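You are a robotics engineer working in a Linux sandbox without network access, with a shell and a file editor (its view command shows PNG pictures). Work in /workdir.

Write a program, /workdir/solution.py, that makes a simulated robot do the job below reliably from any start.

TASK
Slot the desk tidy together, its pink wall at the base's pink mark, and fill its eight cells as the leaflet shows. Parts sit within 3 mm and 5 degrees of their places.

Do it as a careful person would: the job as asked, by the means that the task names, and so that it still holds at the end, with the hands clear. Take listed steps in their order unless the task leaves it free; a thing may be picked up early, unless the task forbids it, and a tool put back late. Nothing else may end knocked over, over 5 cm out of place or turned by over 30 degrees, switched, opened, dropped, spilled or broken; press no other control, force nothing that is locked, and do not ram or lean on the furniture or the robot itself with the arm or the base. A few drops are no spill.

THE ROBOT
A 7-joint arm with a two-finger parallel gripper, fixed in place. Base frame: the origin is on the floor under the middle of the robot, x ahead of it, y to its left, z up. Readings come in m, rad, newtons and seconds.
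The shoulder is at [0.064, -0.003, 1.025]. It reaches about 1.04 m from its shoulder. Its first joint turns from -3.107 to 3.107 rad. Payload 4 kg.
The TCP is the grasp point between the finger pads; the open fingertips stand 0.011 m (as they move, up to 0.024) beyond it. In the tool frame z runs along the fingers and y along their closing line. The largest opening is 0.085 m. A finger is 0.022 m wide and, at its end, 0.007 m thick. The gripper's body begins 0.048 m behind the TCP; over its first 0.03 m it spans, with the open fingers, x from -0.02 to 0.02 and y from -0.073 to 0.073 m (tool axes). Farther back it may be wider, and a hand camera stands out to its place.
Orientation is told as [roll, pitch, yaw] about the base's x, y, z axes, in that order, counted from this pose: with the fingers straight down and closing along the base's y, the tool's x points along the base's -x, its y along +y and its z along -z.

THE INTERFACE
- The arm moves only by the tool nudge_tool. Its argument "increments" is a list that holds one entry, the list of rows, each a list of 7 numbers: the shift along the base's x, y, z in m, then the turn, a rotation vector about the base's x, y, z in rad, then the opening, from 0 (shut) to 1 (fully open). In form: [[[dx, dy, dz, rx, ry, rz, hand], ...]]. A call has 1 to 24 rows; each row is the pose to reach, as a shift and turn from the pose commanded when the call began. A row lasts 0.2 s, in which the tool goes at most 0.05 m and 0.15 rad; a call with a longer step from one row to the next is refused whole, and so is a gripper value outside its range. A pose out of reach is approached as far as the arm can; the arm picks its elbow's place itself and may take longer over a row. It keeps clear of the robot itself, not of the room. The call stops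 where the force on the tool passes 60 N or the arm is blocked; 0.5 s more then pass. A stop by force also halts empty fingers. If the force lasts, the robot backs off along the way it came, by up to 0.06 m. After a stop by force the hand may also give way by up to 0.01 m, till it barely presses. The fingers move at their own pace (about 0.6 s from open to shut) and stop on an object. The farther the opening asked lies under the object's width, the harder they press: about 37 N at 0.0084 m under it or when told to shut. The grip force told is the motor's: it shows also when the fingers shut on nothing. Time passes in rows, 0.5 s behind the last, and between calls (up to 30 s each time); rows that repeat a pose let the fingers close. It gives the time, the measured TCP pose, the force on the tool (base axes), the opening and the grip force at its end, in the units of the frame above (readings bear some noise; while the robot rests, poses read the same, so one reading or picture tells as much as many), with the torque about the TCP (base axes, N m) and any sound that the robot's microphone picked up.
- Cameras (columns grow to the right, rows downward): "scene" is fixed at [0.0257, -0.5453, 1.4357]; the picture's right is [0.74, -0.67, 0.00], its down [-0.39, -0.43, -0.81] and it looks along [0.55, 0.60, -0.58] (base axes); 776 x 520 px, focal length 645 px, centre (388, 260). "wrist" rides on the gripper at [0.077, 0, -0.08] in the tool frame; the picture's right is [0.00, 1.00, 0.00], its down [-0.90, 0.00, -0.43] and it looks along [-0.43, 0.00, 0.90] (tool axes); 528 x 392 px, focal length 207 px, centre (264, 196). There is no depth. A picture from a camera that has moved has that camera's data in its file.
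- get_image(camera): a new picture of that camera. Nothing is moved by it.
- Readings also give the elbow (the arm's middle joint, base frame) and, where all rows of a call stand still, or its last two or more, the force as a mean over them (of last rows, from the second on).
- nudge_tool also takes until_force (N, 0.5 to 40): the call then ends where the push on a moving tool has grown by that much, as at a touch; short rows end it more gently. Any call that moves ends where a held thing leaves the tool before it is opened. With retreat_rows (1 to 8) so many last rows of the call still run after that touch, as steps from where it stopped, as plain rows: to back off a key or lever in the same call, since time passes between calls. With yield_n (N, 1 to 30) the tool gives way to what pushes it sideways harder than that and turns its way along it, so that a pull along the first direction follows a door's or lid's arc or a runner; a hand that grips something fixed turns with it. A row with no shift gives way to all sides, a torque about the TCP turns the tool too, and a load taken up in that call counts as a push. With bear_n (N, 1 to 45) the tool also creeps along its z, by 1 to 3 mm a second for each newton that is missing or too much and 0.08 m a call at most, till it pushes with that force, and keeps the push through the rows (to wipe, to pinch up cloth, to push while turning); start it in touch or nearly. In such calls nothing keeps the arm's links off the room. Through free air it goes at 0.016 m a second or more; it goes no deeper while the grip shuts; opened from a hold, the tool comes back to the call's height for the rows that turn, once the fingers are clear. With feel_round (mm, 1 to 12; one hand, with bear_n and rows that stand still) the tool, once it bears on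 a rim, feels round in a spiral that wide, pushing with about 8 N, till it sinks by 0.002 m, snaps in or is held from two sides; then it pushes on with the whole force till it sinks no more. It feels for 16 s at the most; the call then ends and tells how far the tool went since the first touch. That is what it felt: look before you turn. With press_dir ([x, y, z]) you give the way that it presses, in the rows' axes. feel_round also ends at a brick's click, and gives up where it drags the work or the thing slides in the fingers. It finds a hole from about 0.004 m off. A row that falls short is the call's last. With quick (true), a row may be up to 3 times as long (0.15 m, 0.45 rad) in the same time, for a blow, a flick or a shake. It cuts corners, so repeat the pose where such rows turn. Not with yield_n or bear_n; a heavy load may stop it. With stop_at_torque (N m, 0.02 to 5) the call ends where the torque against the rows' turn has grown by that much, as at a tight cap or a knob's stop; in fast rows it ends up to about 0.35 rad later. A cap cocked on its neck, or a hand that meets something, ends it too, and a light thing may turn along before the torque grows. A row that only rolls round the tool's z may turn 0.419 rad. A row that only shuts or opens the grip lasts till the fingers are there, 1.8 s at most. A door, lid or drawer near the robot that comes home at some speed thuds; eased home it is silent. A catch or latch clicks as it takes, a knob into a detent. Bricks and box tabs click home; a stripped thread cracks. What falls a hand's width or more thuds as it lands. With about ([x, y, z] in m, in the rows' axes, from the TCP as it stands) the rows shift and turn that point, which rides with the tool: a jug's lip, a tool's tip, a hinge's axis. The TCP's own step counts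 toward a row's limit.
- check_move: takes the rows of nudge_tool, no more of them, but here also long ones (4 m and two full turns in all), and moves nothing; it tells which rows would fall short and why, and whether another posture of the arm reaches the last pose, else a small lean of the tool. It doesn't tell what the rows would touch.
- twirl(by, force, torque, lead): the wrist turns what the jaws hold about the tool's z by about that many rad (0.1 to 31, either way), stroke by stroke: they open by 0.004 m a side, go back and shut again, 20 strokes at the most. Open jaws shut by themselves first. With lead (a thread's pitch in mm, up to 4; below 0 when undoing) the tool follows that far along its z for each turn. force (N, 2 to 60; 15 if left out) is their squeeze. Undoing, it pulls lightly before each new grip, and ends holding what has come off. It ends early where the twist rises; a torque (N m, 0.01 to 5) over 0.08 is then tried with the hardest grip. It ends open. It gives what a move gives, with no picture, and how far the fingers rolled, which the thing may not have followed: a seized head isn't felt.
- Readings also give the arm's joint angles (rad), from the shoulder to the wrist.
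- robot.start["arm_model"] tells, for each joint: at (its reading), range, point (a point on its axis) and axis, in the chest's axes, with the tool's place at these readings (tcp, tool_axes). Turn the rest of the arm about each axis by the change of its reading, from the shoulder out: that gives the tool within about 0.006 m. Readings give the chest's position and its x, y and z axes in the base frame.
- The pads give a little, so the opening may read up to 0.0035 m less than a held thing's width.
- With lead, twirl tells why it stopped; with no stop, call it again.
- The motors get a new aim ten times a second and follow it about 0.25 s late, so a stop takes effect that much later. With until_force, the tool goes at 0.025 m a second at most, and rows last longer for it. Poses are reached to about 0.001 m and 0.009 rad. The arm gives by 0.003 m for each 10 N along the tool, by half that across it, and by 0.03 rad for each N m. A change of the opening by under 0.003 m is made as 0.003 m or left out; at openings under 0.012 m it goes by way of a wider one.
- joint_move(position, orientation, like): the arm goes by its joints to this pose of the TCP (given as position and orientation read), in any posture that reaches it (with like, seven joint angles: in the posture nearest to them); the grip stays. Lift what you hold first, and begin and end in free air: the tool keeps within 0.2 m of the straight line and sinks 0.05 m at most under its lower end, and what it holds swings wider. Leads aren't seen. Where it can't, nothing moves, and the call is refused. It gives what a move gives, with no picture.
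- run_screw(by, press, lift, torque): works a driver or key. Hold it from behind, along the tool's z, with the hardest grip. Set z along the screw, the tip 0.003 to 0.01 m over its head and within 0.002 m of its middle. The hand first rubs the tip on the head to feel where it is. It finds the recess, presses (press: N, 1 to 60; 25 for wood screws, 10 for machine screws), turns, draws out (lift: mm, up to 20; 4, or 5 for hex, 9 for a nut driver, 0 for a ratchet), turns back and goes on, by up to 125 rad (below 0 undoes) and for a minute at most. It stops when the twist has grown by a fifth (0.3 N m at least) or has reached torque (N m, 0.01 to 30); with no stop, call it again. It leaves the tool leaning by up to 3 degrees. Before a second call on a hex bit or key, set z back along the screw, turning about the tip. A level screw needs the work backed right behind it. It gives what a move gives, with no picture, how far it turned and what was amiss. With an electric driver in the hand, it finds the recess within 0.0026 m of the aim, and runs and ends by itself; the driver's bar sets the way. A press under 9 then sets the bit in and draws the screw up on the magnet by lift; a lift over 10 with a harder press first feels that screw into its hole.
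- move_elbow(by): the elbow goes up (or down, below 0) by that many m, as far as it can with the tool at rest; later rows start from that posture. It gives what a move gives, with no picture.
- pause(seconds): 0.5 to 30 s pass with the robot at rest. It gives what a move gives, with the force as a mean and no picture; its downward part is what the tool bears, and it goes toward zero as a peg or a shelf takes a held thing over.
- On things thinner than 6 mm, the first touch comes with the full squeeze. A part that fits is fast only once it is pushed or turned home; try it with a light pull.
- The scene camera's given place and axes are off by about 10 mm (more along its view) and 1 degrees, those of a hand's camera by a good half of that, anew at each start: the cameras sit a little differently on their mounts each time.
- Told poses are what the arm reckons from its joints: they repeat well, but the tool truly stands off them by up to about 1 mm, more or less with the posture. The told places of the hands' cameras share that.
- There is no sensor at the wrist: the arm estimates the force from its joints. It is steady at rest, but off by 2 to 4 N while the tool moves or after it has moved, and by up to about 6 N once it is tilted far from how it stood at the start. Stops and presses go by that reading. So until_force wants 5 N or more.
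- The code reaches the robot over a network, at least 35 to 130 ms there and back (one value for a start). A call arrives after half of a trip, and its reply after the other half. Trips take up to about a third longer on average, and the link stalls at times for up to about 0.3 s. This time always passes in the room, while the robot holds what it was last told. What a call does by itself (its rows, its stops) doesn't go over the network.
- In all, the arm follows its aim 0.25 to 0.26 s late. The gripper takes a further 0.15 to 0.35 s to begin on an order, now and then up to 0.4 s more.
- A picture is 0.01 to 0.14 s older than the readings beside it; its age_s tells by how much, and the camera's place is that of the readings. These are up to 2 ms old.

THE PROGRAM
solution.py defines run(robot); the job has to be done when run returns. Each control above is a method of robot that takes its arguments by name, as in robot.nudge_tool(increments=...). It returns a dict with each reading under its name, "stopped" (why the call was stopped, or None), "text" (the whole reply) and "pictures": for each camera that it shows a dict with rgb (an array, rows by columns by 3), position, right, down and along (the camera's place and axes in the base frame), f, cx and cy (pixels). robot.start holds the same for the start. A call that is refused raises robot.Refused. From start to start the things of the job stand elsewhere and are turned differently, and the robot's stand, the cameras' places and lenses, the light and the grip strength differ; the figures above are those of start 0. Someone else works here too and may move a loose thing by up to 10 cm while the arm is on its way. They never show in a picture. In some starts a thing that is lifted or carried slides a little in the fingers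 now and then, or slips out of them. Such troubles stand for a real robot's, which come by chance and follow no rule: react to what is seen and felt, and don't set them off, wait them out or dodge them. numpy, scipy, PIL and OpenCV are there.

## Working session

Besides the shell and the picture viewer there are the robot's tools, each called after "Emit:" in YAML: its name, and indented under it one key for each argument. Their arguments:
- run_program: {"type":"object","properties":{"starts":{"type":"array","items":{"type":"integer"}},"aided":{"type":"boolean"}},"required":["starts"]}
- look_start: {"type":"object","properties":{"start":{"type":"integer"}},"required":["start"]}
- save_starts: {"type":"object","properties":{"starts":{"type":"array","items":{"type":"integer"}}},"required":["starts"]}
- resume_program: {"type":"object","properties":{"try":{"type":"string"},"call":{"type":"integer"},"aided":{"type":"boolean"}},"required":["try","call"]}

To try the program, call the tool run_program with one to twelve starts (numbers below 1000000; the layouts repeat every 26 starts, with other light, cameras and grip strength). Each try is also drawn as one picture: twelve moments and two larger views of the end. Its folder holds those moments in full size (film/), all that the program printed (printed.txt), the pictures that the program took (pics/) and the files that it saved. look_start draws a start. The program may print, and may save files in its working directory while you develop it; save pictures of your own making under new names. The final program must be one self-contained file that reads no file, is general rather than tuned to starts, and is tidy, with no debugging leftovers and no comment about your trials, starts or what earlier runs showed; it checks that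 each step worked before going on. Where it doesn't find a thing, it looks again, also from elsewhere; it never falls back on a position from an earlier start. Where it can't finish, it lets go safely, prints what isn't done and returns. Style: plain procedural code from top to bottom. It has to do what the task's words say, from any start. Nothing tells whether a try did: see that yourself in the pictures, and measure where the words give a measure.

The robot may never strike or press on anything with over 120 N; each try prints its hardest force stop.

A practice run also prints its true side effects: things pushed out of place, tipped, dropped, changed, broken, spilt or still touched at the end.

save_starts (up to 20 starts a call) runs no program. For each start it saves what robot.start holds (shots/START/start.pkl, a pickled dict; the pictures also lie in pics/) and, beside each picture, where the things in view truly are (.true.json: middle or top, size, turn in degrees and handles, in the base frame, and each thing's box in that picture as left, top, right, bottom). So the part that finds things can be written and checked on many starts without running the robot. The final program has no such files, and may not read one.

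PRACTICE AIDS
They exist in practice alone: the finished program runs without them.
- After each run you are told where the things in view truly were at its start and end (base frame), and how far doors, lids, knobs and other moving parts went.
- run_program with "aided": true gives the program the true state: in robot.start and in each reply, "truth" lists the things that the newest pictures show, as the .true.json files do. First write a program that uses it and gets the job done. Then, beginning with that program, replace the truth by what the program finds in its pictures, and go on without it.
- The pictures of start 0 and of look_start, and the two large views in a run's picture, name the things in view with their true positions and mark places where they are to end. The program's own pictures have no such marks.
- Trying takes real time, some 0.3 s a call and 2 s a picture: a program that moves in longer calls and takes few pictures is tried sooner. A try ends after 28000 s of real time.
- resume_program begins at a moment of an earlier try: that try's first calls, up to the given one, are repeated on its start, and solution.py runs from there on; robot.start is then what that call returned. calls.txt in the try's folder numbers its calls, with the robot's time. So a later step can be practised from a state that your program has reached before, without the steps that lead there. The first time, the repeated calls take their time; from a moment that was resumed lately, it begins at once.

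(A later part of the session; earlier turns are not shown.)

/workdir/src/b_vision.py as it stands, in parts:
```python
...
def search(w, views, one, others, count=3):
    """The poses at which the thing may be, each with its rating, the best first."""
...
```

Emit:
run_program:
  starts: [30,31,32,33,34,35,36,37,38,39]
  aided: true

```text
start 30: the program ran to its end; ended at 95 s after 38 calls; force stops 0; side effects: none; picture: runs/017_start30/film.png
truly, at the start (base frame, m): long pink wall middle [0.56, 0.445, 0.77], turned -90.0 degrees; long yellow wall middle [0.61, 0.445, 0.776], turned -90.0 degrees; long teal wall middle [0.66, 0.445, 0.782], turned -90.0 degrees; white cross wall middle [0.61, -0.025, 0.779], turned -90.0 degrees; white cross wall middle [0.61, -0.075, 0.779], turned -90.0 degrees; white cross wall middle [0.61, -0.125, 0.779], turned -90.0 degrees; white cross wall middle [0.61, -0.175, 0.779], turned -90.0 degrees; white cross wall middle [0.61, -0.225, 0.779], turned -90.0 degrees; green glue bottle middle [0.477, -0.04, 0.803], turned 144.0 degrees; orange crayon box middle [0.459, 0.521, 0.796], turned 73.0 degrees; purple glitter tube middle [0.33, 0.444, 0.79], turned -143.0 degrees; blue chalk box middle [0.47, -0.248, 0.793], turned -95.0 degrees; red poster paint pot middle [0.382, -0.061, 0.782], turned 143.0 degrees; black clip box middle [0.343, 0.03, 0.776], turned -177.0 degrees; yellow poster paint pot middle [0.308, 0.505, 0.758], turned 91.0 degrees; teal glue stick middle [0.308, 0.316, 0.756], turned 89.0 degrees
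truly, at the end (base frame, m): long pink wall middle [0.56, 0.445, 0.77], turned -90.0 degrees; long yellow wall middle [0.61, 0.445, 0.776], turned -90.0 degrees; long teal wall middle [0.621, 0.3, 0.788], turned -90.0 degrees; white cross wall middle [0.61, -0.025, 0.779], turned -90.0 degrees; white cross wall middle [0.61, -0.075, 0.779], turned -90.0 degrees; white cross wall middle [0.61, -0.125, 0.779], turned -90.0 degrees; white cross wall middle [0.61, -0.175, 0.779], turned -90.0 degrees; white cross wall middle [0.61, -0.225, 0.779], turned -90.0 degrees; green glue bottle middle [0.477, -0.04, 0.803], turned 144.0 degrees; orange crayon box middle [0.459, 0.521, 0.796], turned 73.0 degrees; purple glitter tube middle [0.33, 0.444, 0.79], turned -143.0 degrees; blue chalk box middle [0.47, -0.248, 0.793], turned -95.0 degrees; red poster paint pot middle [0.382, -0.061, 0.782], turned 143.0 degrees; black clip box middle [0.343, 0.03, 0.776], turned -177.0 degrees; yellow poster paint pot middle [0.308, 0.505, 0.758], turned 91.0 degrees; teal glue stick middle [0.308, 0.316, 0.756], turned 89.0 degrees

start 31: the program ran to its end; ended at 165 s after 93 calls; force stops 0; side effects: none; picture: runs/017_start31/film.png
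truly, at the start (base frame, m): long pink wall middle [0.56, 0.295, 0.77], turned -90.0 degrees; long yellow wall middle [0.61, 0.295, 0.776], turned -90.0 degrees; long teal wall middle [0.66, 0.295, 0.782], turned -90.0 degrees; white cross wall middle [0.61, -0.175, 0.779], turned -90.0 degrees; white cross wall middle [0.61, -0.225, 0.779], turned -90.0 degrees; white cross wall middle [0.61, -0.275, 0.779], turned -90.0 degrees; white cross wall middle [0.61, -0.325, 0.779], turned -90.0 degrees; white cross wall middle [0.61, -0.375, 0.779], turned -90.0 degrees; green glue bottle middle [0.286, -0.202, 0.758], turned 93.0 degrees; orange crayon box middle [0.494, 0.244, 0.796], turned 7.0 degrees; purple glitter tube middle [0.32, 0.344, 0.79], turned -22.0 degrees; blue chalk box middle [0.502, -0.478, 0.787], turned -83.0 degrees; red poster paint pot middle [0.461, -0.15, 0.782], turned -143.0 degrees; black clip box middle [0.346, -0.125, 0.776], turned 19.0 degrees; yellow poster paint pot middle [0.33, 0.182, 0.776], turned -113.0 degrees; teal glue stick middle [0.421, 0.323, 0.787], turned 164.0 degrees
truly, at the end (base frame, m): long pink wall middle [0.484, 0.01, 0.776], turned -90.0 degrees; long yellow wall middle [0.532, 0.01, 0.782], turned -90.0 degrees; long teal wall middle [0.58, 0.01, 0.788], turned -90.0 degrees; white cross wall middle [0.61, -0.175, 0.779], turned -90.0 degrees; white cross wall middle [0.61, -0.225, 0.779], turned -90.0 degrees; white cross wall middle [0.61, -0.275, 0.779], turned -90.0 degrees; white cross wall middle [0.61, -0.325, 0.779], turned -90.0 degrees; white cross wall middle [0.61, -0.375, 0.779], turned -90.0 degrees; green glue bottle middle [0.286, -0.202, 0.758], turned 93.0 degrees; orange crayon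 box middle [0.494, 0.244, 0.796], turned 7.0 degrees; purple glitter tube middle [0.32, 0.344, 0.79], turned -22.0 degrees; blue chalk box middle [0.502, -0.478, 0.787], turned -83.0 degrees; red poster paint pot middle [0.461, -0.15, 0.782], turned -143.0 degrees; black clip box middle [0.346, -0.125, 0.776], turned 19.0 degrees; yellow poster paint pot middle [0.33, 0.182, 0.776], turned -113.0 degrees; teal glue stick middle [0.421, 0.323, 0.787], turned 164.0 degrees

start 32: the program ran to its end; ended at 299 s after 192 calls; force stops 0; side effects: none; picture: runs/017_start32/film.png
truly, at the start (base frame, m): long pink wall middle [0.56, 0.445, 0.77], turned -90.0 degrees; long yellow wall middle [0.61, 0.445, 0.776], turned -90.0 degrees; long teal wall middle [0.66, 0.445, 0.782], turned -90.0 degrees; white cross wall middle [0.61, -0.025, 0.779], turned -90.0 degrees; white cross wall middle [0.61, -0.075, 0.779], turned -90.0 degrees; white cross wall middle [0.61, -0.125, 0.779], turned -90.0 degrees; white cross wall middle [0.61, -0.175, 0.779], turned -90.0 degrees; white cross wall middle [0.61, -0.225, 0.779], turned -90.0 degrees; green glue bottle middle [0.343, 0.056, 0.797], turned -64.0 degrees; orange crayon box middle [0.296, 0.337, 0.758], turned -103.0 degrees; purple glitter tube middle [0.517, 0.479, 0.796], turned 42.0 degrees; blue chalk box middle [0.4, -0.301, 0.787], turned -84.0 degrees; red poster paint pot middle [0.344, -0.096, 0.776], turned -33.0 degrees; black clip box middle [0.469, -0.106, 0.782], turned -175.0 degrees; yellow poster paint pot middle [0.384, 0.415, 0.782], turned 66.0 degrees; teal glue stick middle [0.51, 0.398, 0.787], turned 97.0 degrees
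truly, at the end (base frame, m): long pink wall middle [0.485, 0.16, 0.776], turned -90.0 degrees; long yellow wall middle [0.533, 0.16, 0.782], turned -90.0 degrees; long teal wall middle [0.581, 0.16, 0.788], turned -90.0 degrees; white cross wall middle [0.533, 0.16, 0.794], turned -90.0 degrees; white cross wall middle [0.533, 0.256, 0.794], turned -90.0 degrees; white cross wall middle [0.533, 0.064, 0.794], turned -90.0 degrees; white cross wall middle [0.533, 0.208, 0.794], turned -90.0 degrees; white cross wall middle [0.533, 0.112, 0.794], turned -90.0 degrees; green glue bottle middle [0.343, 0.056, 0.797], turned -64.0 degrees; orange crayon box middle [0.296, 0.337, 0.758], turned -103.0 degrees; purple glitter tube middle [0.517, 0.479, 0.796], turned 42.0 degrees; blue chalk box middle [0.4, -0.301, 0.787], turned -84.0 degrees; red poster paint pot middle [0.344, -0.096, 0.776], turned -33.0 degrees; black clip box middle [0.469, -0.106, 0.782], turned -175.0 degrees; yellow poster paint pot middle [0.384, 0.415, 0.782], turned 66.0 degrees; teal glue stick middle [0.51, 0.398, 0.787], turned 97.0 degrees

start 33: the program ran to its end; ended at 240 s after 146 calls; force stops 0; side effects: none; picture: runs/017_start33/film.png
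truly, at the start (base frame, m): long pink wall middle [0.66, 0.395, 0.77], turned -90.0 degrees; long yellow wall middle [0.71, 0.395, 0.776], turned -90.0 degrees; long teal wall middle [0.76, 0.395, 0.782], turned -90.0 degrees; white cross wall middle [0.71, -0.075, 0.779], turned -90.0 degrees; white cross wall middle [0.71, -0.125, 0.779], turned -90.0 degrees; white cross wall middle [0.71, -0.175, 0.779], turned -90.0 degrees; white cross wall middle [0.71, -0.225, 0.779], turned -90.0 degrees; white cross wall middle [0.71, -0.275, 0.779], turned -90.0 degrees; green glue bottle middle [0.44, -0.141, 0.797], turned -69.0 degrees; orange crayon box middle [0.534, 0.403, 0.796], turned -122.0 degrees; purple glitter tube middle [0.545, 0.335, 0.796], turned -3.0 degrees; blue chalk box middle [0.635, -0.385, 0.758], turned -73.0 degrees; red poster paint pot middle [0.421, -0.044, 0.758], turned -97.0 degrees; black clip box middle [0.613, -0.049, 0.782], turned -30.0 degrees; yellow poster paint pot middle [0.484, 0.32, 0.782], turned -31.0 degrees; teal glue stick middle [0.477, 0.472, 0.787], turned 17.0 degrees
truly, at the end (base frame, m): long pink wall middle [0.585, 0.109, 0.776], turned -90.0 degrees; long yellow wall middle [0.633, 0.11, 0.782], turned -90.0 degrees; long teal wall middle [0.681, 0.11, 0.788], turned -90.0 degrees; white cross wall middle [0.633, 0.11, 0.794], turned -90.0 degrees; white cross wall middle [0.632, 0.205, 0.794], turned -90.0 degrees; white cross wall middle [0.643, 0.013, 0.822], turned -90.0 degrees; white cross wall middle [0.71, -0.225, 0.779], turned -90.0 degrees; white cross wall middle [0.71, -0.275, 0.779], turned -90.0 degrees; green glue bottle middle [0.44, -0.141, 0.797], turned -69.0 degrees; orange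 crayon box middle [0.534, 0.403, 0.796], turned -122.0 degrees; purple glitter tube middle [0.545, 0.335, 0.796], turned -3.0 degrees; blue chalk box middle [0.635, -0.385, 0.758], turned -73.0 degrees; red poster paint pot middle [0.421, -0.044, 0.758], turned -97.0 degrees; black clip box middle [0.613, -0.049, 0.782], turned -30.0 degrees; yellow poster paint pot middle [0.484, 0.32, 0.782], turned -31.0 degrees; teal glue stick middle [0.477, 0.472, 0.787], turned 17.0 degrees
CRASH k(w)
    ~~~~^^^
  File "<string>", line 17, in work
  File "solution.py", line 941, in travel
    move(w, up[1:] + across + down[1:])
    ~~~~^^^^^^^^^^^^^^^^^^^^^^^^^^^^^^^
  File "solution.py", line 933, in move
    raise Setback('the arm stopped short')
<run_path>.Setback: the arm stopped short

start 34: the program ran to its end; ended at 310 s after 192 calls; force stops 0; side effects: none; picture: runs/017_start34/film.png
truly, at the start (base frame, m): long pink wall middle [0.66, 0.445, 0.77], turned -90.0 degrees; long yellow wall middle [0.71, 0.445, 0.776], turned -90.0 degrees; long teal wall middle [0.76, 0.445, 0.782], turned -90.0 degrees; white cross wall middle [0.71, -0.025, 0.779], turned -90.0 degrees; white cross wall middle [0.71, -0.075, 0.779], turned -90.0 degrees; white cross wall middle [0.71, -0.125, 0.779], turned -90.0 degrees; white cross wall middle [0.71, -0.175, 0.779], turned -90.0 degrees; white cross wall middle [0.71, -0.225, 0.779], turned -90.0 degrees; green glue bottle middle [0.612, -0.124, 0.803], turned -113.0 degrees; orange crayon box middle [0.584, 0.416, 0.796], turned -136.0 degrees; purple glitter tube middle [0.488, 0.444, 0.796], turned 114.0 degrees; blue chalk box middle [0.591, -0.319, 0.787], turned -5.0 degrees; red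 poster paint pot middle [0.416, 0.082, 0.758], turned 86.0 degrees; black clip box middle [0.461, -0.025, 0.78], turned -141.0 degrees; yellow poster paint pot middle [0.597, 0.343, 0.782], turned 68.0 degrees; teal glue stick middle [0.445, 0.544, 0.781], turned -133.0 degrees
truly, at the end (base frame, m): long pink wall middle [0.581, 0.16, 0.776], turned -90.0 degrees; long yellow wall middle [0.629, 0.16, 0.783], turned -90.0 degrees; long teal wall middle [0.677, 0.16, 0.789], turned -90.0 degrees; white cross wall middle [0.629, 0.16, 0.794], turned -90.0 degrees; white cross wall middle [0.629, 0.256, 0.794], turned -90.0 degrees; white cross wall middle [0.626, 0.064, 0.812], turned -90.0 degrees; white cross wall middle [0.624, 0.208, 0.815], turned -90.0 degrees; white cross wall middle [0.629, 0.112, 0.794], turned -90.0 degrees; green glue bottle middle [0.612, -0.124, 0.803], turned -113.0 degrees; orange crayon box middle [0.584, 0.416, 0.796], turned -136.0 degrees; purple glitter tube middle [0.488, 0.444, 0.796], turned 114.0 degrees; blue chalk box middle [0.591, -0.319, 0.787], turned -5.0 degrees; red poster paint pot middle [0.416, 0.082, 0.758], turned 86.0 degrees; black clip box middle [0.461, -0.025, 0.78], turned -141.0 degrees; yellow poster paint pot middle [0.597, 0.343, 0.782], turned 68.0 degrees; teal glue stick middle [0.445, 0.544, 0.781], turned -133.0 degrees

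start 35: the program ran to its end; ended at 313 s after 192 calls; force stops 0; side effects: none; picture: runs/017_start35/film.png
truly, at the start (base frame, m): long pink wall middle [0.66, 0.445, 0.77], turned -90.0 degrees; long yellow wall middle [0.71, 0.445, 0.776], turned -90.0 degrees; long teal wall middle [0.76, 0.445, 0.782], turned -90.0 degrees; white cross wall middle [0.71, -0.025, 0.779], turned -90.0 degrees; white cross wall middle [0.71, -0.075, 0.779], turned -90.0 degrees; white cross wall middle [0.71, -0.125, 0.779], turned -90.0 degrees; white cross wall middle [0.71, -0.175, 0.779], turned -90.0 degrees; white cross wall middle [0.71, -0.225, 0.779], turned -90.0 degrees; green glue bottle middle [0.49, -0.049, 0.803], turned 105.0 degrees; orange crayon box middle [0.419, 0.541, 0.758], turned 58.0 degrees; purple glitter tube middle [0.548, 0.379, 0.796], turned 8.0 degrees; blue chalk box middle [0.513, -0.208, 0.793], turned 115.0 degrees; red poster paint pot middle [0.478, -0.113, 0.782], turned -178.0 degrees; black clip box middle [0.577, -0.164, 0.782], turned 59.0 degrees; yellow poster paint pot middle [0.612, 0.372, 0.782], turned 115.0 degrees; teal glue stick middle [0.415, 0.352, 0.756], turned 89.0 degrees
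truly, at the end (base frame, m): long pink wall middle [0.584, 0.16, 0.776], turned -90.0 degrees; long yellow wall middle [0.632, 0.16, 0.782], turned -90.0 degrees; long teal wall middle [0.68, 0.16, 0.788], turned -90.0 degrees; white cross wall middle [0.632, 0.16, 0.794], turned -90.0 degrees; white cross wall middle [0.632, 0.256, 0.794], turned -90.0 degrees; white cross wall middle [0.632, 0.064, 0.794], turned -90.0 degrees; white cross wall middle [0.632, 0.208, 0.794], turned -90.0 degrees; white cross wall middle [0.632, 0.112, 0.794], turned -90.0 degrees; green glue bottle middle [0.49, -0.049, 0.803], turned 105.0 degrees; orange crayon box middle [0.419, 0.541, 0.758], turned 58.0 degrees; purple glitter tube middle [0.548, 0.379, 0.796], turned 8.0 degrees; blue chalk box middle [0.513, -0.208, 0.793], turned 115.0 degrees; red poster paint pot middle [0.478, -0.113, 0.782], turned -178.0 degrees; black clip box middle [0.577, -0.164, 0.782], turned 59.0 degrees; yellow poster paint pot middle [0.612, 0.372, 0.782], turned 115.0 degrees; teal glue stick middle [0.415, 0.352, 0.756], turned 89.0 degrees

start 36: the program ran to its end; ended at 304 s after 194 calls; force stops 0; side effects: none; picture: runs/017_start36/film.png
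truly, at the start (base frame, m): long pink wall middle [0.66, 0.345, 0.77], turned -90.0 degrees; long yellow wall middle [0.71, 0.345, 0.776], turned -90.0 degrees; long teal wall middle [0.76, 0.345, 0.782], turned -90.0 degrees; white cross wall middle [0.71, -0.125, 0.779], turned -90.0 degrees; white cross wall middle [0.71, -0.175, 0.779], turned -90.0 degrees; white cross wall middle [0.71, -0.225, 0.779], turned -90.0 degrees; white cross wall middle [0.71, -0.275, 0.779], turned -90.0 degrees; white cross wall middle [0.71, -0.325, 0.779], turned -90.0 degrees; green glue bottle middle [0.585, -0.197, 0.803], turned 178.0 degrees; orange crayon box middle [0.498, 0.424, 0.796], turned -153.0 degrees; purple glitter tube middle [0.482, 0.339, 0.796], turned -78.0 degrees; blue chalk box middle [0.614, -0.309, 0.793], turned -164.0 degrees; red poster paint pot middle [0.599, -0.104, 0.782], turned 77.0 degrees; black clip box middle [0.466, -0.183, 0.781], turned -138.0 degrees; yellow poster paint pot middle [0.621, 0.238, 0.782], turned -4.0 degrees; teal glue stick middle [0.426, 0.245, 0.781], turned 176.0 degrees
truly, at the end (base frame, m): long pink wall middle [0.59, 0.066, 0.785], turned -89.0 degrees; long yellow wall middle [0.629, 0.073, 0.764], turned -88.0 degrees; long teal wall middle [0.733, 0.076, 0.76], turned 99.0 degrees; white cross wall middle [0.745, 0.075, 0.808], turned -80.0 degrees; white cross wall middle [0.638, 0.165, 0.81], turned -87.0 degrees; white cross wall middle [0.647, -0.03, 0.809], turned -94.0 degrees; white cross wall middle [0.654, 0.108, 0.801], turned -96.0 degrees; white cross wall middle [0.646, 0.014, 0.808], turned -95.0 degrees; green glue bottle middle [0.585, -0.197, 0.803], turned 178.0 degrees; orange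 crayon box middle [0.498, 0.424, 0.796], turned -153.0 degrees; purple glitter tube middle [0.482, 0.339, 0.796], turned -78.0 degrees; blue chalk box middle [0.614, -0.309, 0.793], turned -164.0 degrees; red poster paint pot middle [0.599, -0.104, 0.782], turned 77.0 degrees; black clip box middle [0.466, -0.183, 0.781], turned -138.0 degrees; yellow poster paint pot middle [0.621, 0.238, 0.782], turned -4.0 degrees; teal glue stick middle [0.426, 0.245, 0.781], turned 176.0 degrees

start 37: the program ran to its end; ended at 127 s after 60 calls; force stops 0; side effects: none; picture: runs/017_start37/film.png
truly, at the start (base frame, m): long pink wall middle [0.56, 0.395, 0.77], turned -90.0 degrees; long yellow wall middle [0.61, 0.395, 0.776], turned -90.0 degrees; long teal wall middle [0.66, 0.395, 0.782], turned -90.0 degrees; white cross wall middle [0.61, -0.075, 0.779], turned -90.0 degrees; white cross wall middle [0.61, -0.125, 0.779], turned -90.0 degrees; white cross wall middle [0.61, -0.175, 0.779], turned -90.0 degrees; white cross wall middle [0.61, -0.225, 0.779], turned -90.0 degrees; white cross wall middle [0.61, -0.275, 0.779], turned -90.0 degrees; green glue bottle middle [0.498, -0.081, 0.803], turned -31.0 degrees; orange crayon box middle [0.445, 0.407, 0.796], turned -74.0 degrees; purple glitter tube middle [0.343, 0.388, 0.79], turned 180.0 degrees; blue chalk box middle [0.549, -0.375, 0.787], turned -22.0 degrees; red poster paint pot middle [0.381, -0.188, 0.782], turned 131.0 degrees; black clip box middle [0.399, -0.087, 0.782], turned 75.0 degrees; yellow poster paint pot middle [0.464, 0.274, 0.782], turned -115.0 degrees; teal glue stick middle [0.351, 0.267, 0.781], turned -104.0 degrees
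truly, at the end (base frame, m): long pink wall middle [0.56, 0.395, 0.77], turned -90.0 degrees; long yellow wall middle [0.536, 0.112, 0.791], turned -90.0 degrees; long teal wall middle [0.582, 0.11, 0.788], turned -90.0 degrees; white cross wall middle [0.61, -0.075, 0.779], turned -90.0 degrees; white cross wall middle [0.61, -0.125, 0.779], turned -90.0 degrees; white cross wall middle [0.61, -0.175, 0.779], turned -90.0 degrees; white cross wall middle [0.61, -0.225, 0.779], turned -90.0 degrees; white cross wall middle [0.61, -0.275, 0.779], turned -90.0 degrees; green glue bottle middle [0.498, -0.081, 0.803], turned -31.0 degrees; orange crayon box middle [0.445, 0.407, 0.796], turned -74.0 degrees; purple glitter tube middle [0.343, 0.388, 0.79], turned 180.0 degrees; blue chalk box middle [0.549, -0.375, 0.787], turned -22.0 degrees; red poster paint pot middle [0.381, -0.188, 0.782], turned 131.0 degrees; black clip box middle [0.399, -0.087, 0.782], turned 75.0 degrees; yellow poster paint pot middle [0.464, 0.274, 0.782], turned -115.0 degrees; teal glue stick middle [0.351, 0.267, 0.781], turned -104.0 degrees

start 38: the program ran to its end; ended at 300 s after 192 calls; force stops 0; side effects: none; picture: runs/017_start38/film.png
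truly, at the start (base frame, m): long pink wall middle [0.61, 0.345, 0.77], turned -90.0 degrees; long yellow wall middle [0.66, 0.345, 0.776], turned -90.0 degrees; long teal wall middle [0.71, 0.345, 0.782], turned -90.0 degrees; white cross wall middle [0.66, -0.125, 0.779], turned -90.0 degrees; white cross wall middle [0.66, -0.175, 0.779], turned -90.0 degrees; white cross wall middle [0.66, -0.225, 0.779], turned -90.0 degrees; white cross wall middle [0.66, -0.275, 0.779], turned -90.0 degrees; white cross wall middle [0.66, -0.325, 0.779], turned -90.0 degrees; green glue bottle middle [0.391, -0.096, 0.797], turned -25.0 degrees; orange crayon box middle [0.355, 0.258, 0.758], turned -103.0 degrees; purple glitter tube middle [0.427, 0.356, 0.796], turned -95.0 degrees; blue chalk box middle [0.357, -0.319, 0.758], turned -169.0 degrees; red poster paint pot middle [0.442, -0.023, 0.782], turned -87.0 degrees; black clip box middle [0.433, -0.18, 0.782], turned 170.0 degrees; yellow poster paint pot middle [0.534, 0.293, 0.782], turned 21.0 degrees; teal glue stick middle [0.477, 0.219, 0.787], turned -166.0 degrees
truly, at the end (base frame, m): long pink wall middle [0.535, 0.061, 0.776], turned -90.0 degrees; long yellow wall middle [0.583, 0.061, 0.782], turned -90.0 degrees; long teal wall middle [0.631, 0.061, 0.788], turned -90.0 degrees; white cross wall middle [0.583, 0.061, 0.794], turned -90.0 degrees; white cross wall middle [0.583, 0.157, 0.794], turned -90.0 degrees; white cross wall middle [0.583, -0.035, 0.794], turned -90.0 degrees; white cross wall middle [0.583, 0.109, 0.794], turned -90.0 degrees; white cross wall middle [0.583, 0.013, 0.794], turned -90.0 degrees; green glue bottle middle [0.391, -0.096, 0.797], turned -25.0 degrees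; orange crayon box middle [0.355, 0.258, 0.758], turned -103.0 degrees; purple glitter tube middle [0.427, 0.356, 0.796], turned -95.0 degrees; blue chalk box middle [0.357, -0.319, 0.758], turned -169.0 degrees; red poster paint pot middle [0.442, -0.023, 0.782], turned -87.0 degrees; black clip box middle [0.433, -0.18, 0.782], turned 170.0 degrees; yellow poster paint pot middle [0.534, 0.293, 0.782], turned 21.0 degrees; teal glue stick middle [0.477, 0.219, 0.787], turned -166.0 degrees

start 39: the program ran to its end; ended at 179 s after 102 calls; force stops 0; side effects: none; picture: runs/017_start39/film.png
truly, at the start (base frame, m): long pink wall middle [0.61, 0.395, 0.77], turned -90.0 degrees; long yellow wall middle [0.66, 0.395, 0.776], turned -90.0 degrees; long teal wall middle [0.71, 0.395, 0.782], turned -90.0 degrees; white cross wall middle [0.66, -0.075, 0.779], turned -90.0 degrees; white cross wall middle [0.66, -0.125, 0.779], turned -90.0 degrees; white cross wall middle [0.66, -0.175, 0.779], turned -90.0 degrees; white cross wall middle [0.66, -0.225, 0.779], turned -90.0 degrees; white cross wall middle [0.66, -0.275, 0.779], turned -90.0 degrees; green glue bottle middle [0.529, -0.206, 0.803], turned 36.0 degrees; orange crayon box middle [0.484, 0.313, 0.796], turned 85.0 degrees; purple glitter tube middle [0.369, 0.402, 0.758], turned 88.0 degrees; blue chalk box middle [0.439, -0.243, 0.793], turned 32.0 degrees; red poster paint pot middle [0.562, -0.075, 0.782], turned 117.0 degrees; black clip box middle [0.439, -0.093, 0.782], turned 171.0 degrees; yellow poster paint pot middle [0.553, 0.269, 0.782], turned -54.0 degrees; teal glue stick middle [0.371, 0.307, 0.781], turned 15.0 degrees
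truly, at the end (base frame, m): long pink wall middle [0.534, 0.11, 0.776], turned -90.0 degrees; long yellow wall middle [0.583, 0.11, 0.782], turned -90.0 degrees; long teal wall middle [0.631, 0.11, 0.788], turned -90.0 degrees; white cross wall middle [0.668, -0.075, 0.779], turned -90.0 degrees; white cross wall middle [0.66, -0.125, 0.779], turned -90.0 degrees; white cross wall middle [0.66, -0.175, 0.779], turned -90.0 degrees; white cross wall middle [0.66, -0.225, 0.779], turned -90.0 degrees; white cross wall middle [0.66, -0.275, 0.779], turned -90.0 degrees; green glue bottle middle [0.529, -0.206, 0.803], turned 36.0 degrees; orange crayon box middle [0.484, 0.313, 0.796], turned 85.0 degrees; purple glitter tube middle [0.369, 0.402, 0.758], turned 88.0 degrees; blue chalk box middle [0.439, -0.243, 0.793], turned 32.0 degrees; red poster paint pot middle [0.562, -0.075, 0.782], turned 117.0 degrees; black clip box middle [0.439, -0.093, 0.782], turned 171.0 degrees; yellow poster paint pot middle [0.553, 0.269, 0.782], turned -54.0 degrees; teal glue stick middle [0.371, 0.307, 0.781], turned 15.0 degrees
```

```bash
cd /workdir; python - <<'E'
import glob,re,numpy as np
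for d in sorted(glob.glob('runs/017*')):
    print('##',d)
    for l in open(d+'/log.txt'):
        m=re.search(r'REL.*array\(\[(.*?)\]',l)
        if m:
            v=np.array([float(x) for x in m[1].split(',')])
            if np.abs(v).max()>2.4: print(l.strip()[:150])
        m=re.search(r'misfit .*? ([\d.]+) ([\d.]+) err',l)
        if m and (float(m[1])>2.6 or float(m[2])>1.5): print(l.strip()[:150])
        if any(k in l for k in ('SETBACK','Error','REFUSED','TRUTH','drive False')): print(l.strip()[:150])
E
```

```text
## runs/017_start30
34 drive False touch None miss [18.8 70.4 43.2] [-0.   0.1 -0.2] F [-0.9 -1.7 -0.8] w 0.0 J [ 0.   0.7 -0.2  1.3 -0.4  1.1  1.6]
37 TRUTH [{'name': 'long pink wall', 'centre': [0.56, 0.445, 0.77], 'size': [0.216, 0.006, 0.049], 'yaw': -90.0, 'tilt': 0, 'foot_top_z': [0.746, 0.79
## runs/017_start31
87 drive False touch 18 miss [ 2.3 -0.2 14.2] [-0.6  0.  -0. ] F [-4.2  0.1 26.8] w 0.0061
89 drive False touch None miss [ -2.2   0.2 -14.2] [ 0.5 -0.2 -0. ] F [-0.6  1.2 -1.4] w 0.016 J [ 0.   0.5 -0.   1.8  0.   0.8  1.5]
92 TRUTH [{'name': 'long pink wall', 'centre': [0.484, 0.01, 0.776], 'size': [0.216, 0.006, 0.049], 'yaw': -90.0, 'tilt': 0, 'foot_top_z': [0.752, 0.8
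## runs/017_start32
79 REL pink wall (array([-2.4,  0.1,  3.6]), 0, -90.0)
## runs/017_start33
107 drive False touch 10 miss [-0.6 -0.2 15.6] [0.1 0.1 0.2] F [-2.1  0.  -2.2] w 0.0059
111 misfit cross wall 1 14.1 0.5 err[ 1.  -0.4  3.3] tilt 0.4/3 yaw 0.1/-90.0
139 REL cross wall 3 (array([ 2.1, -0.8, 43.3]), 29, -90.0)
141 REL cross wall 3 (array([ 1.6, -0.5, 43.5]), 30, -89.0)
144 drive False touch None miss [ 7.1  0.1 12.8] [-0.   1.4  0.1] F [ 6.   0.5 16.1] w 0.0059 J [ 0.2  0.6  0.3  1.6 -0.4  0.5  0.3]
146 drive False touch None miss [ -7.4  -0.3 -13.6] [-0.2 -1.3 -0. ] F [-0.5  0.1 -0.1] w 0.0847 J [-0.2  0.9  0.3  0.7 -0.3  1.5  0.4]
## runs/017_start34
47 misfit teal wall 2.7 0.4 err[-1.1  3.3  3.4] tilt 0.3/0 yaw 90.0/-90.0
121 REL cross wall 2 (array([1.8, 1.5, 4.7]), 4, -90.0)
147 drive False touch 10 miss [ 0.2  0.3 33.2] [0.1 0.4 0.1] F [-1.5  0.8  2.9] w 0.0061
151 misfit cross wall 3 31.3 0.7 err[ 5.3  0.8 10.1] tilt 0.6/10 yaw 0.2/-90.0
167 drive False touch 10 miss [ 1.3  0.5 34.1] [ 0.   0.5 -0.1] F [-0.9  0.6  3.6] w 0.0061
171 misfit cross wall 4 32.0 0.7 err[1.  0.9 5.6] tilt 0.7/7 yaw 0.4/-90.0
181 REL cross wall 5 (array([1.4, 1.3, 3.1]), 4, -90.0)
187 drive False touch 10 miss [-0.7  0.4 29.4] [-0.2  0.1 -0. ] F [-0.8 -0.5  1.3] w 0.0061
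191 misfit cross wall 5 26.6 0.5 err[-1.4  0.6 27.4] tilt 0.4/0 yaw 0.2/-90.0
## runs/017_start35
## runs/017_start36
48 misfit teal wall 6.8 0.4 err[-1.1 -8.3 -1.5] tilt 0.4/0 yaw -90.4/90.0
71 misfit yellow wall 5.0 0.8 err[-0.9  1.1 -3.4] tilt 0.4/0 yaw 90.6/-89.0
93 misfit pink wall 10.8 0.5 err[-0.3 -0.6  1.9] tilt 0.3/0 yaw 90.3/-90.0
109 drive False touch 10 miss [ 1.1 -0.  29.7] [ 0.3 -0.2  0.1] F [1.2 1.8 0. ] w 0.006
113 misfit cross wall 1 28.1 0.7 err[-8.5 -0.4  9.6] tilt 0.6/12 yaw -0.2/-90.0
129 drive False touch 10 miss [ 4.8  1.6 34.8] [ 0.1  1.4 -0.1] F [-0.8 -0.6 -1.1] w 0.006
133 misfit cross wall 2 33.1 4.4 err[-7.5 -0.2  3.6] tilt 1.7/3 yaw 0.9/-89.0
149 drive False touch 10 miss [ 3.9 -3.4  8.3] [-0.2  0.3 -0.2] F [0.7 1.6 1.3] w 0.006
153 misfit cross wall 3 7.8 1.1 err[-3.2 -1.1 -7.9] tilt 0.8/16 yaw -4.7/-96.0
169 drive False touch 10 miss [ 0.3 -0.   8. ] [ 0.1 -0.2 -0. ] F [-0.9  1.7  1. ] w 0.006
173 misfit cross wall 4 6.5 0.5 err[-1.  -0.6 -0. ] tilt 0.4/1 yaw -5.8/-96.0
189 drive False touch 10 miss [ 3.  -1.1  8. ] [-0.2 -0.1 -0. ] F [-0.6  1.1 -0.2] w 0.006
193 misfit cross wall 5 9.0 1.5 err[-1.   0.2 -6.7] tilt 0.8/14 yaw -5.1/-95.0
## runs/017_start37
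56 drive False touch None miss [0.1 0.1 0.7] [-0.1 -0.1  0.2] F [ 0.6 -0.8  1.4] w 0.0 J [ 0.3  0.6  0.1  1.6 -0.1  1.   1.4]
59 TRUTH [{'name': 'long pink wall', 'centre': [0.56, 0.395, 0.77], 'size': [0.216, 0.006, 0.049], 'yaw': -90.0, 'tilt': 0, 'foot_top_z': [0.746, 0.79
## runs/017_start38
## runs/017_start39
57 REL yellow wall (array([-1.3, -0.1,  5.7]), 0, -90.0)
98 drive False touch None miss [ -0.5  -0.5 -24.9] [ 0.2 -0.  -0. ] F [1.5 0.9 0.5] w 0.0 J [ 0.   0.9  0.4  1.  -0.3  1.3  0.3]
101 TRUTH [{'name': 'long pink wall', 'centre': [0.534, 0.11, 0.776], 'size': [0.216, 0.006, 0.049], 'yaw': -90.0, 'tilt': 0, 'foot_top_z': [0.752, 0.
```

```bash
cd /workdir; f(){ awk -v a=$2 -v b=$3 '$1>=a && $1<=b' runs/017_start$1/log.txt | grep -v -e search -e located -e TRUTH | sed 's/  */ /g' | cut -c1-140; echo; }; f 30 26 38; f 31 72 90; f 33 93 107; f 33 136 144;  f 36 25 48; f 37 50 57; python - <<'E'
import re
for s in (30,37,39):
    l=[x for x in open(f'/workdir/runs/017_start{s}/log.txt') if 'TRUTH' in x][0]
    print(s,[(t['name'][:11],t['centre'],t['yaw'],t['tilt'],t['foot_top_z']) for t in eval(l[l.index('['):]) if t['tilt']])
E
```

```text
 27 loose teal wall 0.64 [-0.8 0.5 0.1 0.1 0. 0.2] err[-0.5 0.1 0.6] tilt 0.1/0 yaw 90.0/-90.0
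 29 loose teal wall 0.61 [0.1 0.1 0.1 0.2 0. 0. ] err[-0.5 0.2 0.7] tilt 0.2/0 yaw 90.0/-90.0
 30 drive True touch 9 miss [ 0.2 -0.1 -0. ] [ 0.3 -0.1 -0.2] F [-0.7 0.7 -0.3] w 0.026
 31 grip 0.006 37.8
 33 REL teal wall (array([-0.2, -0.2, -0.1]), 0, -90.0)
 34 STOP stopped in row 8: the held thing left the tool; the commanded pose is now the measured one
 34 drive False touch None miss [18.8 70.4 43.2] [-0. 0.1 -0.2] F [-0.9 -1.7 -0.8] w 0.0 J [ 0. 0.7 -0.2 1.3 -0.4 1.1 1.6]

 73 loose pink wall 0.84 [-0. 0.3 0.2 -0. 0. -0. ] err[-0.1 0.2 1.5] tilt 0.2/0 yaw 90.1/-90.0
 74 drive True touch 9 miss [ 0. -0.3 -0.3] [0.2 0.1 0.2] F [-0.8 0.8 -0.5] w 0.0264
 75 grip 0.0061 42.7
 77 REL pink wall (array([0.5, 0.1, 1.1]), 0, -90.0)
 79 REL pink wall (array([0.9, 0.1, 1.1]), 0, -90.0)
 81 held 0.76 [-0.1 -0. -0.1 0. 0. -0. ] err[-1.5 -0.2 5. ] tilt 15.9/16 yaw 90.2/-90.0
 81 tidy 0.72 [-0.3 -0. -0. 0. ]
 83 held 0.76 [-0. 0. -0.1 0. 0. 0. ] err[-1. -0.2 3.8] tilt 15.9/16 yaw 90.2/-90.0
 83 tidy 0.79 [-0.2 0. -0.1 0.1]
 85 drive True touch 18 miss [ 2.5 -0.6 5.4] [-1. -0. -0.1] F [-0.3 -0.2 8.9] w 0.0061
 86 drive True touch 18 miss [ 1.7 -0.5 9.2] [-0.8 0. -0. ] F [-3.1 -0.7 16.7] w 0.0061
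 87 drive False touch 18 miss [ 2.3 -0.2 14.2] [-0.6 0. -0. ] F [-4.2 0.1 26.8] w 0.0061
 89 drive False touch None miss [ -2.2 0.2 -14.2] [ 0.5 -0.2 -0. ] F [-0.6 1.2 -1.4] w 0.016 J [ 0. 0.5 -0. 1.8 0. 0.8 1.5]

 93 loose cross wall 1 0.82 [ 0.3 0.2 0. 0. -0. -0.2] err[-0.4 -0.6 2.1] tilt 0.1/0 yaw -0.1/-90.0
 95 loose cross wall 1 0.84 [-0.1 0.1 0. -0. -0. 0.1] err[-0.5 -0.5 2.2] tilt 0.1/0 yaw -0.1/-90.0
 96 drive True touch 9 miss [ 0. -0.6 -0.5] [-0.1 -0.2 -0.1] F [-0.6 0.7 0.7] w 0.0264
 97 grip 0.0059 30.7
 99 REL cross wall 1 (array([ 0.6, -0.4, 1.5]), 0, -90.0)
 101 REL cross wall 1 (array([ 0.2, -0.2, 1.4]), 0, -89.0)
 103 held 0.57 [-0.1 0. 1.6 -0. 3. 0. ] err[ 1.4 -1.4 2.9] tilt 2.9/0 yaw 0.6/-89.0
 103 tidy 0.89 [ 0.2 0.8 0. -0.1]
 105 held 0.54 [-0.1 0. 0. -0. 0. 0. ] err[ 1.4 -1.2 2.4] tilt 0.2/3 yaw 0.2/-90.0
 105 tidy 0.88 [ 0.1 0.1 -0. 0. ]
 107 STOP stopped in row 9: the force on the tool changed by as much as was asked; the commanded pose now lies on the row's line, as far alo
 107 drive False touch 10 miss [-0.6 -0.2 15.6] [0.1 0.1 0.2] F [-2.1 0. -2.2] w 0.0059

 136 drive True touch 9 miss [ 0.1 0.3 -0.1] [ 0.1 -0.1 -0.1] F [0. 0.5 0.8] w 0.026
 137 grip 0.0059 30.8
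 139 REL cross wall 3 (array([ 2.1, -0.8, 43.3]), 29, -90.0)
 141 REL cross wall 3 (array([ 1.6, -0.5, 43.5]), 30, -89.0)
 143 held 0.33 [-9.2 0. 0.7 0. 9.4 -0.1] err[-8.4 -0.8 39.2] tilt 9.3/23 yaw 0.9/-89.0
 143 tidy 0.52 [-0.2 -0.6 -0. -0.1]
 144 drive False touch None miss [ 7.1 0.1 12.8] [-0. 1.4 0.1] F [ 6. 0.5 16.1] w 0.0059 J [ 0.2 0.6 0.3 1.6 -0.4 0.5 0.3]

 25 calibrate 0.82 [634.3 60.2 761.2] 0.0
 25 pick teal wall at [759.9 345.1 755.3] grip [ 0. 0. 59.] lean 50 spin 90
 27 loose teal wall 0.68 [-0.5 0.9 0. 0. -0. 0. ] err[-0.9 -0.5 0.9] tilt 0.1/0 yaw 90.0/-90.0
 29 loose teal wall 0.56 [ 0.1 -0. 0.1 0. -0. 0. ] err[-0.9 -0.4 1. ] tilt 0.1/0 yaw 90.0/-90.0
 30 drive True touch 9 miss [-0.1 0.1 -0.4] [-0. -0. 0.] F [ 0.2 2.3 -0.5] w 0.026
 31 grip 0.006 39.3
 33 REL teal wall (array([0.9, 0.3, 0.5]), 0, -90.0)
 36 REL teal wall (array([-0.1, 0.1, 0.3]), 0, 90.0)
 38 held 0.66 [ 0. 0. 3.2 0.1 3.5 -0.1] err[-1.7 -2.5 3.9] tilt 16.1/16 yaw -89.4/90.0
 38 tidy 0.67 [ 0.2 -0. 0. 0. ]
 40 held 0.64 [ 5.9 -0. -4.8 0. 0.2 -0. ] err[-0.9 -8.1 -1.2] tilt 16.1/17 yaw -89.9/89.0
 40 tidy 0.48 [ 0. 0.2 0. -0.1]
 42 drive True touch 18 miss [ 2.2 -0.1 4.2] [-0. -0.5 0.9] F [1.9 1. 2.8] w 0.006
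 43 drive True touch 18 miss [ 1.6 -0.6 5. ] [ 0. -0.5 0.5] F [-1. -0.3 3.6] w 0.006
 44 drive True touch 18 miss [ 1.3 -0.8 8.1] [-0.4 -0.2 0.2] F [-3.9 -0.1 9.4] w 0.006
 48 tidy 0.62 [ 0.1 0.1 -0. 0. ]
 48 misfit teal wall 6.8 0.4 err[-1.1 -8.3 -1.5] tilt 0.4/0 yaw -90.4/90.0
 48 pick yellow wall at [709.6 344.4 755.3] grip [ 0. 0. 48.8] lean 15 spin 90

 51 loose yellow wall 0.89 [-0.2 -0. 0.4 0. 0. 0. ] err[ 0.1 -0.1 1. ] tilt 0.1/0 yaw 90.0/-90.0
 52 drive True touch 9 miss [-0.1 -0.1 0. ] [-0. -0.1 0.2] F [ 1.5 -0.9 2. ] w 0.026
 53 grip 0.006 24.8
 55 REL yellow wall (array([ 0.7, -0.4, 0.2]), 0, -90.0)
 56 STOP stopped in row 13: the held thing left the tool; the commanded pose is now the measured one
 56 drive False touch None miss [0.1 0.1 0.7] [-0.1 -0.1 0.2] F [ 0.6 -0.8 1.4] w 0.0 J [ 0.3 0.6 0.1 1.6 -0.1 1. 1.4]

30 [('long teal w', [0.621, 0.3, 0.788], -90.0, 4, [0.744, 0.833])]
37 []
39 []
```

```bash
cd /workdir; f(){ awk -v a=$2 -v b=$3 '$1>=a && $1<=b' runs/017_start$1/log.txt | grep -v -e search -e located -e TRUTH -e STOP -e loose -e "touch 9" | sed 's/  */ /g' | cut -c1-120; echo; }; f 34 117 127; f 34 137 147; f 34 157 167; f 32 77 88;  f 39 55 66
```

```text
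 117 grip 0.0061 33.6
 119 REL cross wall 2 (array([1.3, 1.1, 0.3]), 0, -90.0)
 121 REL cross wall 2 (array([1.8, 1.5, 4.7]), 4, -90.0)
 123 held 0.55 [ 2.8 0. -5.3 0. -4.5 -0. ] err[-1.4 0.5 -0.2] tilt 4.6/4 yaw 0.4/-90.0
 123 tidy 0.74 [ 0.6 0.1 -0. -0.2]
 125 held 0.55 [-0. -0. 0. -0. 0. 0.] err[-2. 1.2 -0.4] tilt 0.2/0 yaw 0.0/-90.0
 125 tidy 0.63 [-0.2 -0.4 -0. -0. ]
 127 drive True touch 10 miss [-0.1 0.5 1.6] [-0.1 0. 0. ] F [-3.1 0.3 5.7] w 0.0061

 137 grip 0.0061 33.3
 139 REL cross wall 3 (array([1.3, 0.6, 0.9]), 0, -90.0)
 141 REL cross wall 3 (array([2.2, 1.3, 0.6]), 0, -90.0)
 143 held 0.56 [ 0.1 0. -0. 0. -0. 0. ] err[-1.1 1. 0.1] tilt 0.1/0 yaw 0.3/-90.0
 143 tidy 0.69 [0.3 0.2 0. 0.2]
 145 held 0.58 [ 0.1 0. -0. 0. -0. 0. ] err[-1.4 0.6 0.6] tilt 0.0/0 yaw 0.3/-90.0
 145 tidy 0.64 [0. 0.1 0. 0.1]
 147 drive False touch 10 miss [ 0.2 0.3 33.2] [0.1 0.4 0.1] F [-1.5 0.8 2.9] w 0.0061

 157 grip 0.0061 33.0
 159 REL cross wall 4 (array([0.7, 1. , 1.2]), 0, -90.0)
 161 REL cross wall 4 (array([1.9, 0.7, 1.2]), 0, -90.0)
 163 held 0.47 [-0.1 -0. 0. -0. 0. -0. ] err[-1.2 1.2 0.6] tilt 0.1/0 yaw 0.3/-90.0
 163 tidy 0.54 [ 0.2 0.1 -0. -0.3]
 165 held 0.52 [-0. -0. 0. -0. 0. -0.] err[-2.1 0.9 0.9] tilt 0.1/0 yaw 0.2/-90.0
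 165 tidy 0.53 [-0.1 -0. -0. -0.2]
 167 drive False touch 10 miss [ 1.3 0.5 34.1] [ 0. 0.5 -0.1] F [-0.9 0.6 3.6] w 0.0061

 77 REL pink wall (array([-1.9, 0.7, 0.3]), 0, -90.0)
 79 REL pink wall (array([-2.4, 0.1, 3.6]), 0, -90.0)
 81 held 0.72 [-0.1 0.1 -5.1 0. -1.2 -0. ] err[ 0.6 0.6 -0.4] tilt 16.1/16 yaw 90.5/-90.0
 81 tidy 0.72 [ 0.2 0. -0. -0.1]
 83 held 0.74 [-0. 0.1 -0. 0. 0. -0. ] err[ 0.5 0.6 -1.3] tilt 16.2/16 yaw 90.0/-90.0
 83 tidy 0.76 [-0.3 -0.1 -0. -0. ]
 85 drive True touch 18 miss [ 1.5 -0.3 0.3] [-0.6 -0.2 -0.1] F [ 3. -0.7 0. ] w 0.006
 86 drive True touch 18 miss [ 0. 0.3 -0.3] [ 0.2 0.1 -0.1] F [-0.8 0.6 0.2] w 0.006
 87 drive True touch 18 miss [-0.5 -0.4 1.2] [ 0.4 0.2 -0.1] F [-2.5 0.4 3.4] w 0.006

 55 REL yellow wall (array([ 0.6, -0.5, 0.9]), 0, -90.0)
 57 REL yellow wall (array([-1.3, -0.1, 5.7]), 0, -90.0)
 59 held 0.7 [-0.1 0. -4.4 0. -0.7 -0. ] err[ 0.6 -1.5 0.8] tilt 15.6/16 yaw 90.4/-89.0
 59 tidy 0.79 [-0.4 -0.1 -0. 0.1]
 61 held 0.72 [-0. 0. -0. 0. 0. -0.] err[ 0.4 -1.7 0.5] tilt 16.0/16 yaw 90.4/-89.0
 61 tidy 0.71 [-0.1 -0.3 -0. 0.1]
 63 drive True touch 18 miss [ 1.4 -0.5 1. ] [-0.5 0.1 -0. ] F [5.9 0.9 2.7] w 0.0059
 64 drive True touch 18 miss [-0.4 0.2 -0. ] [-0.2 -0. 0.1] F [1.6 1.4 0.9] w 0.0059
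 65 drive True touch 18 miss [-1.2 -0.2 1.5] [-0. 0.1 0.2] F [0. 1.2 3.7] w 0.0059
```

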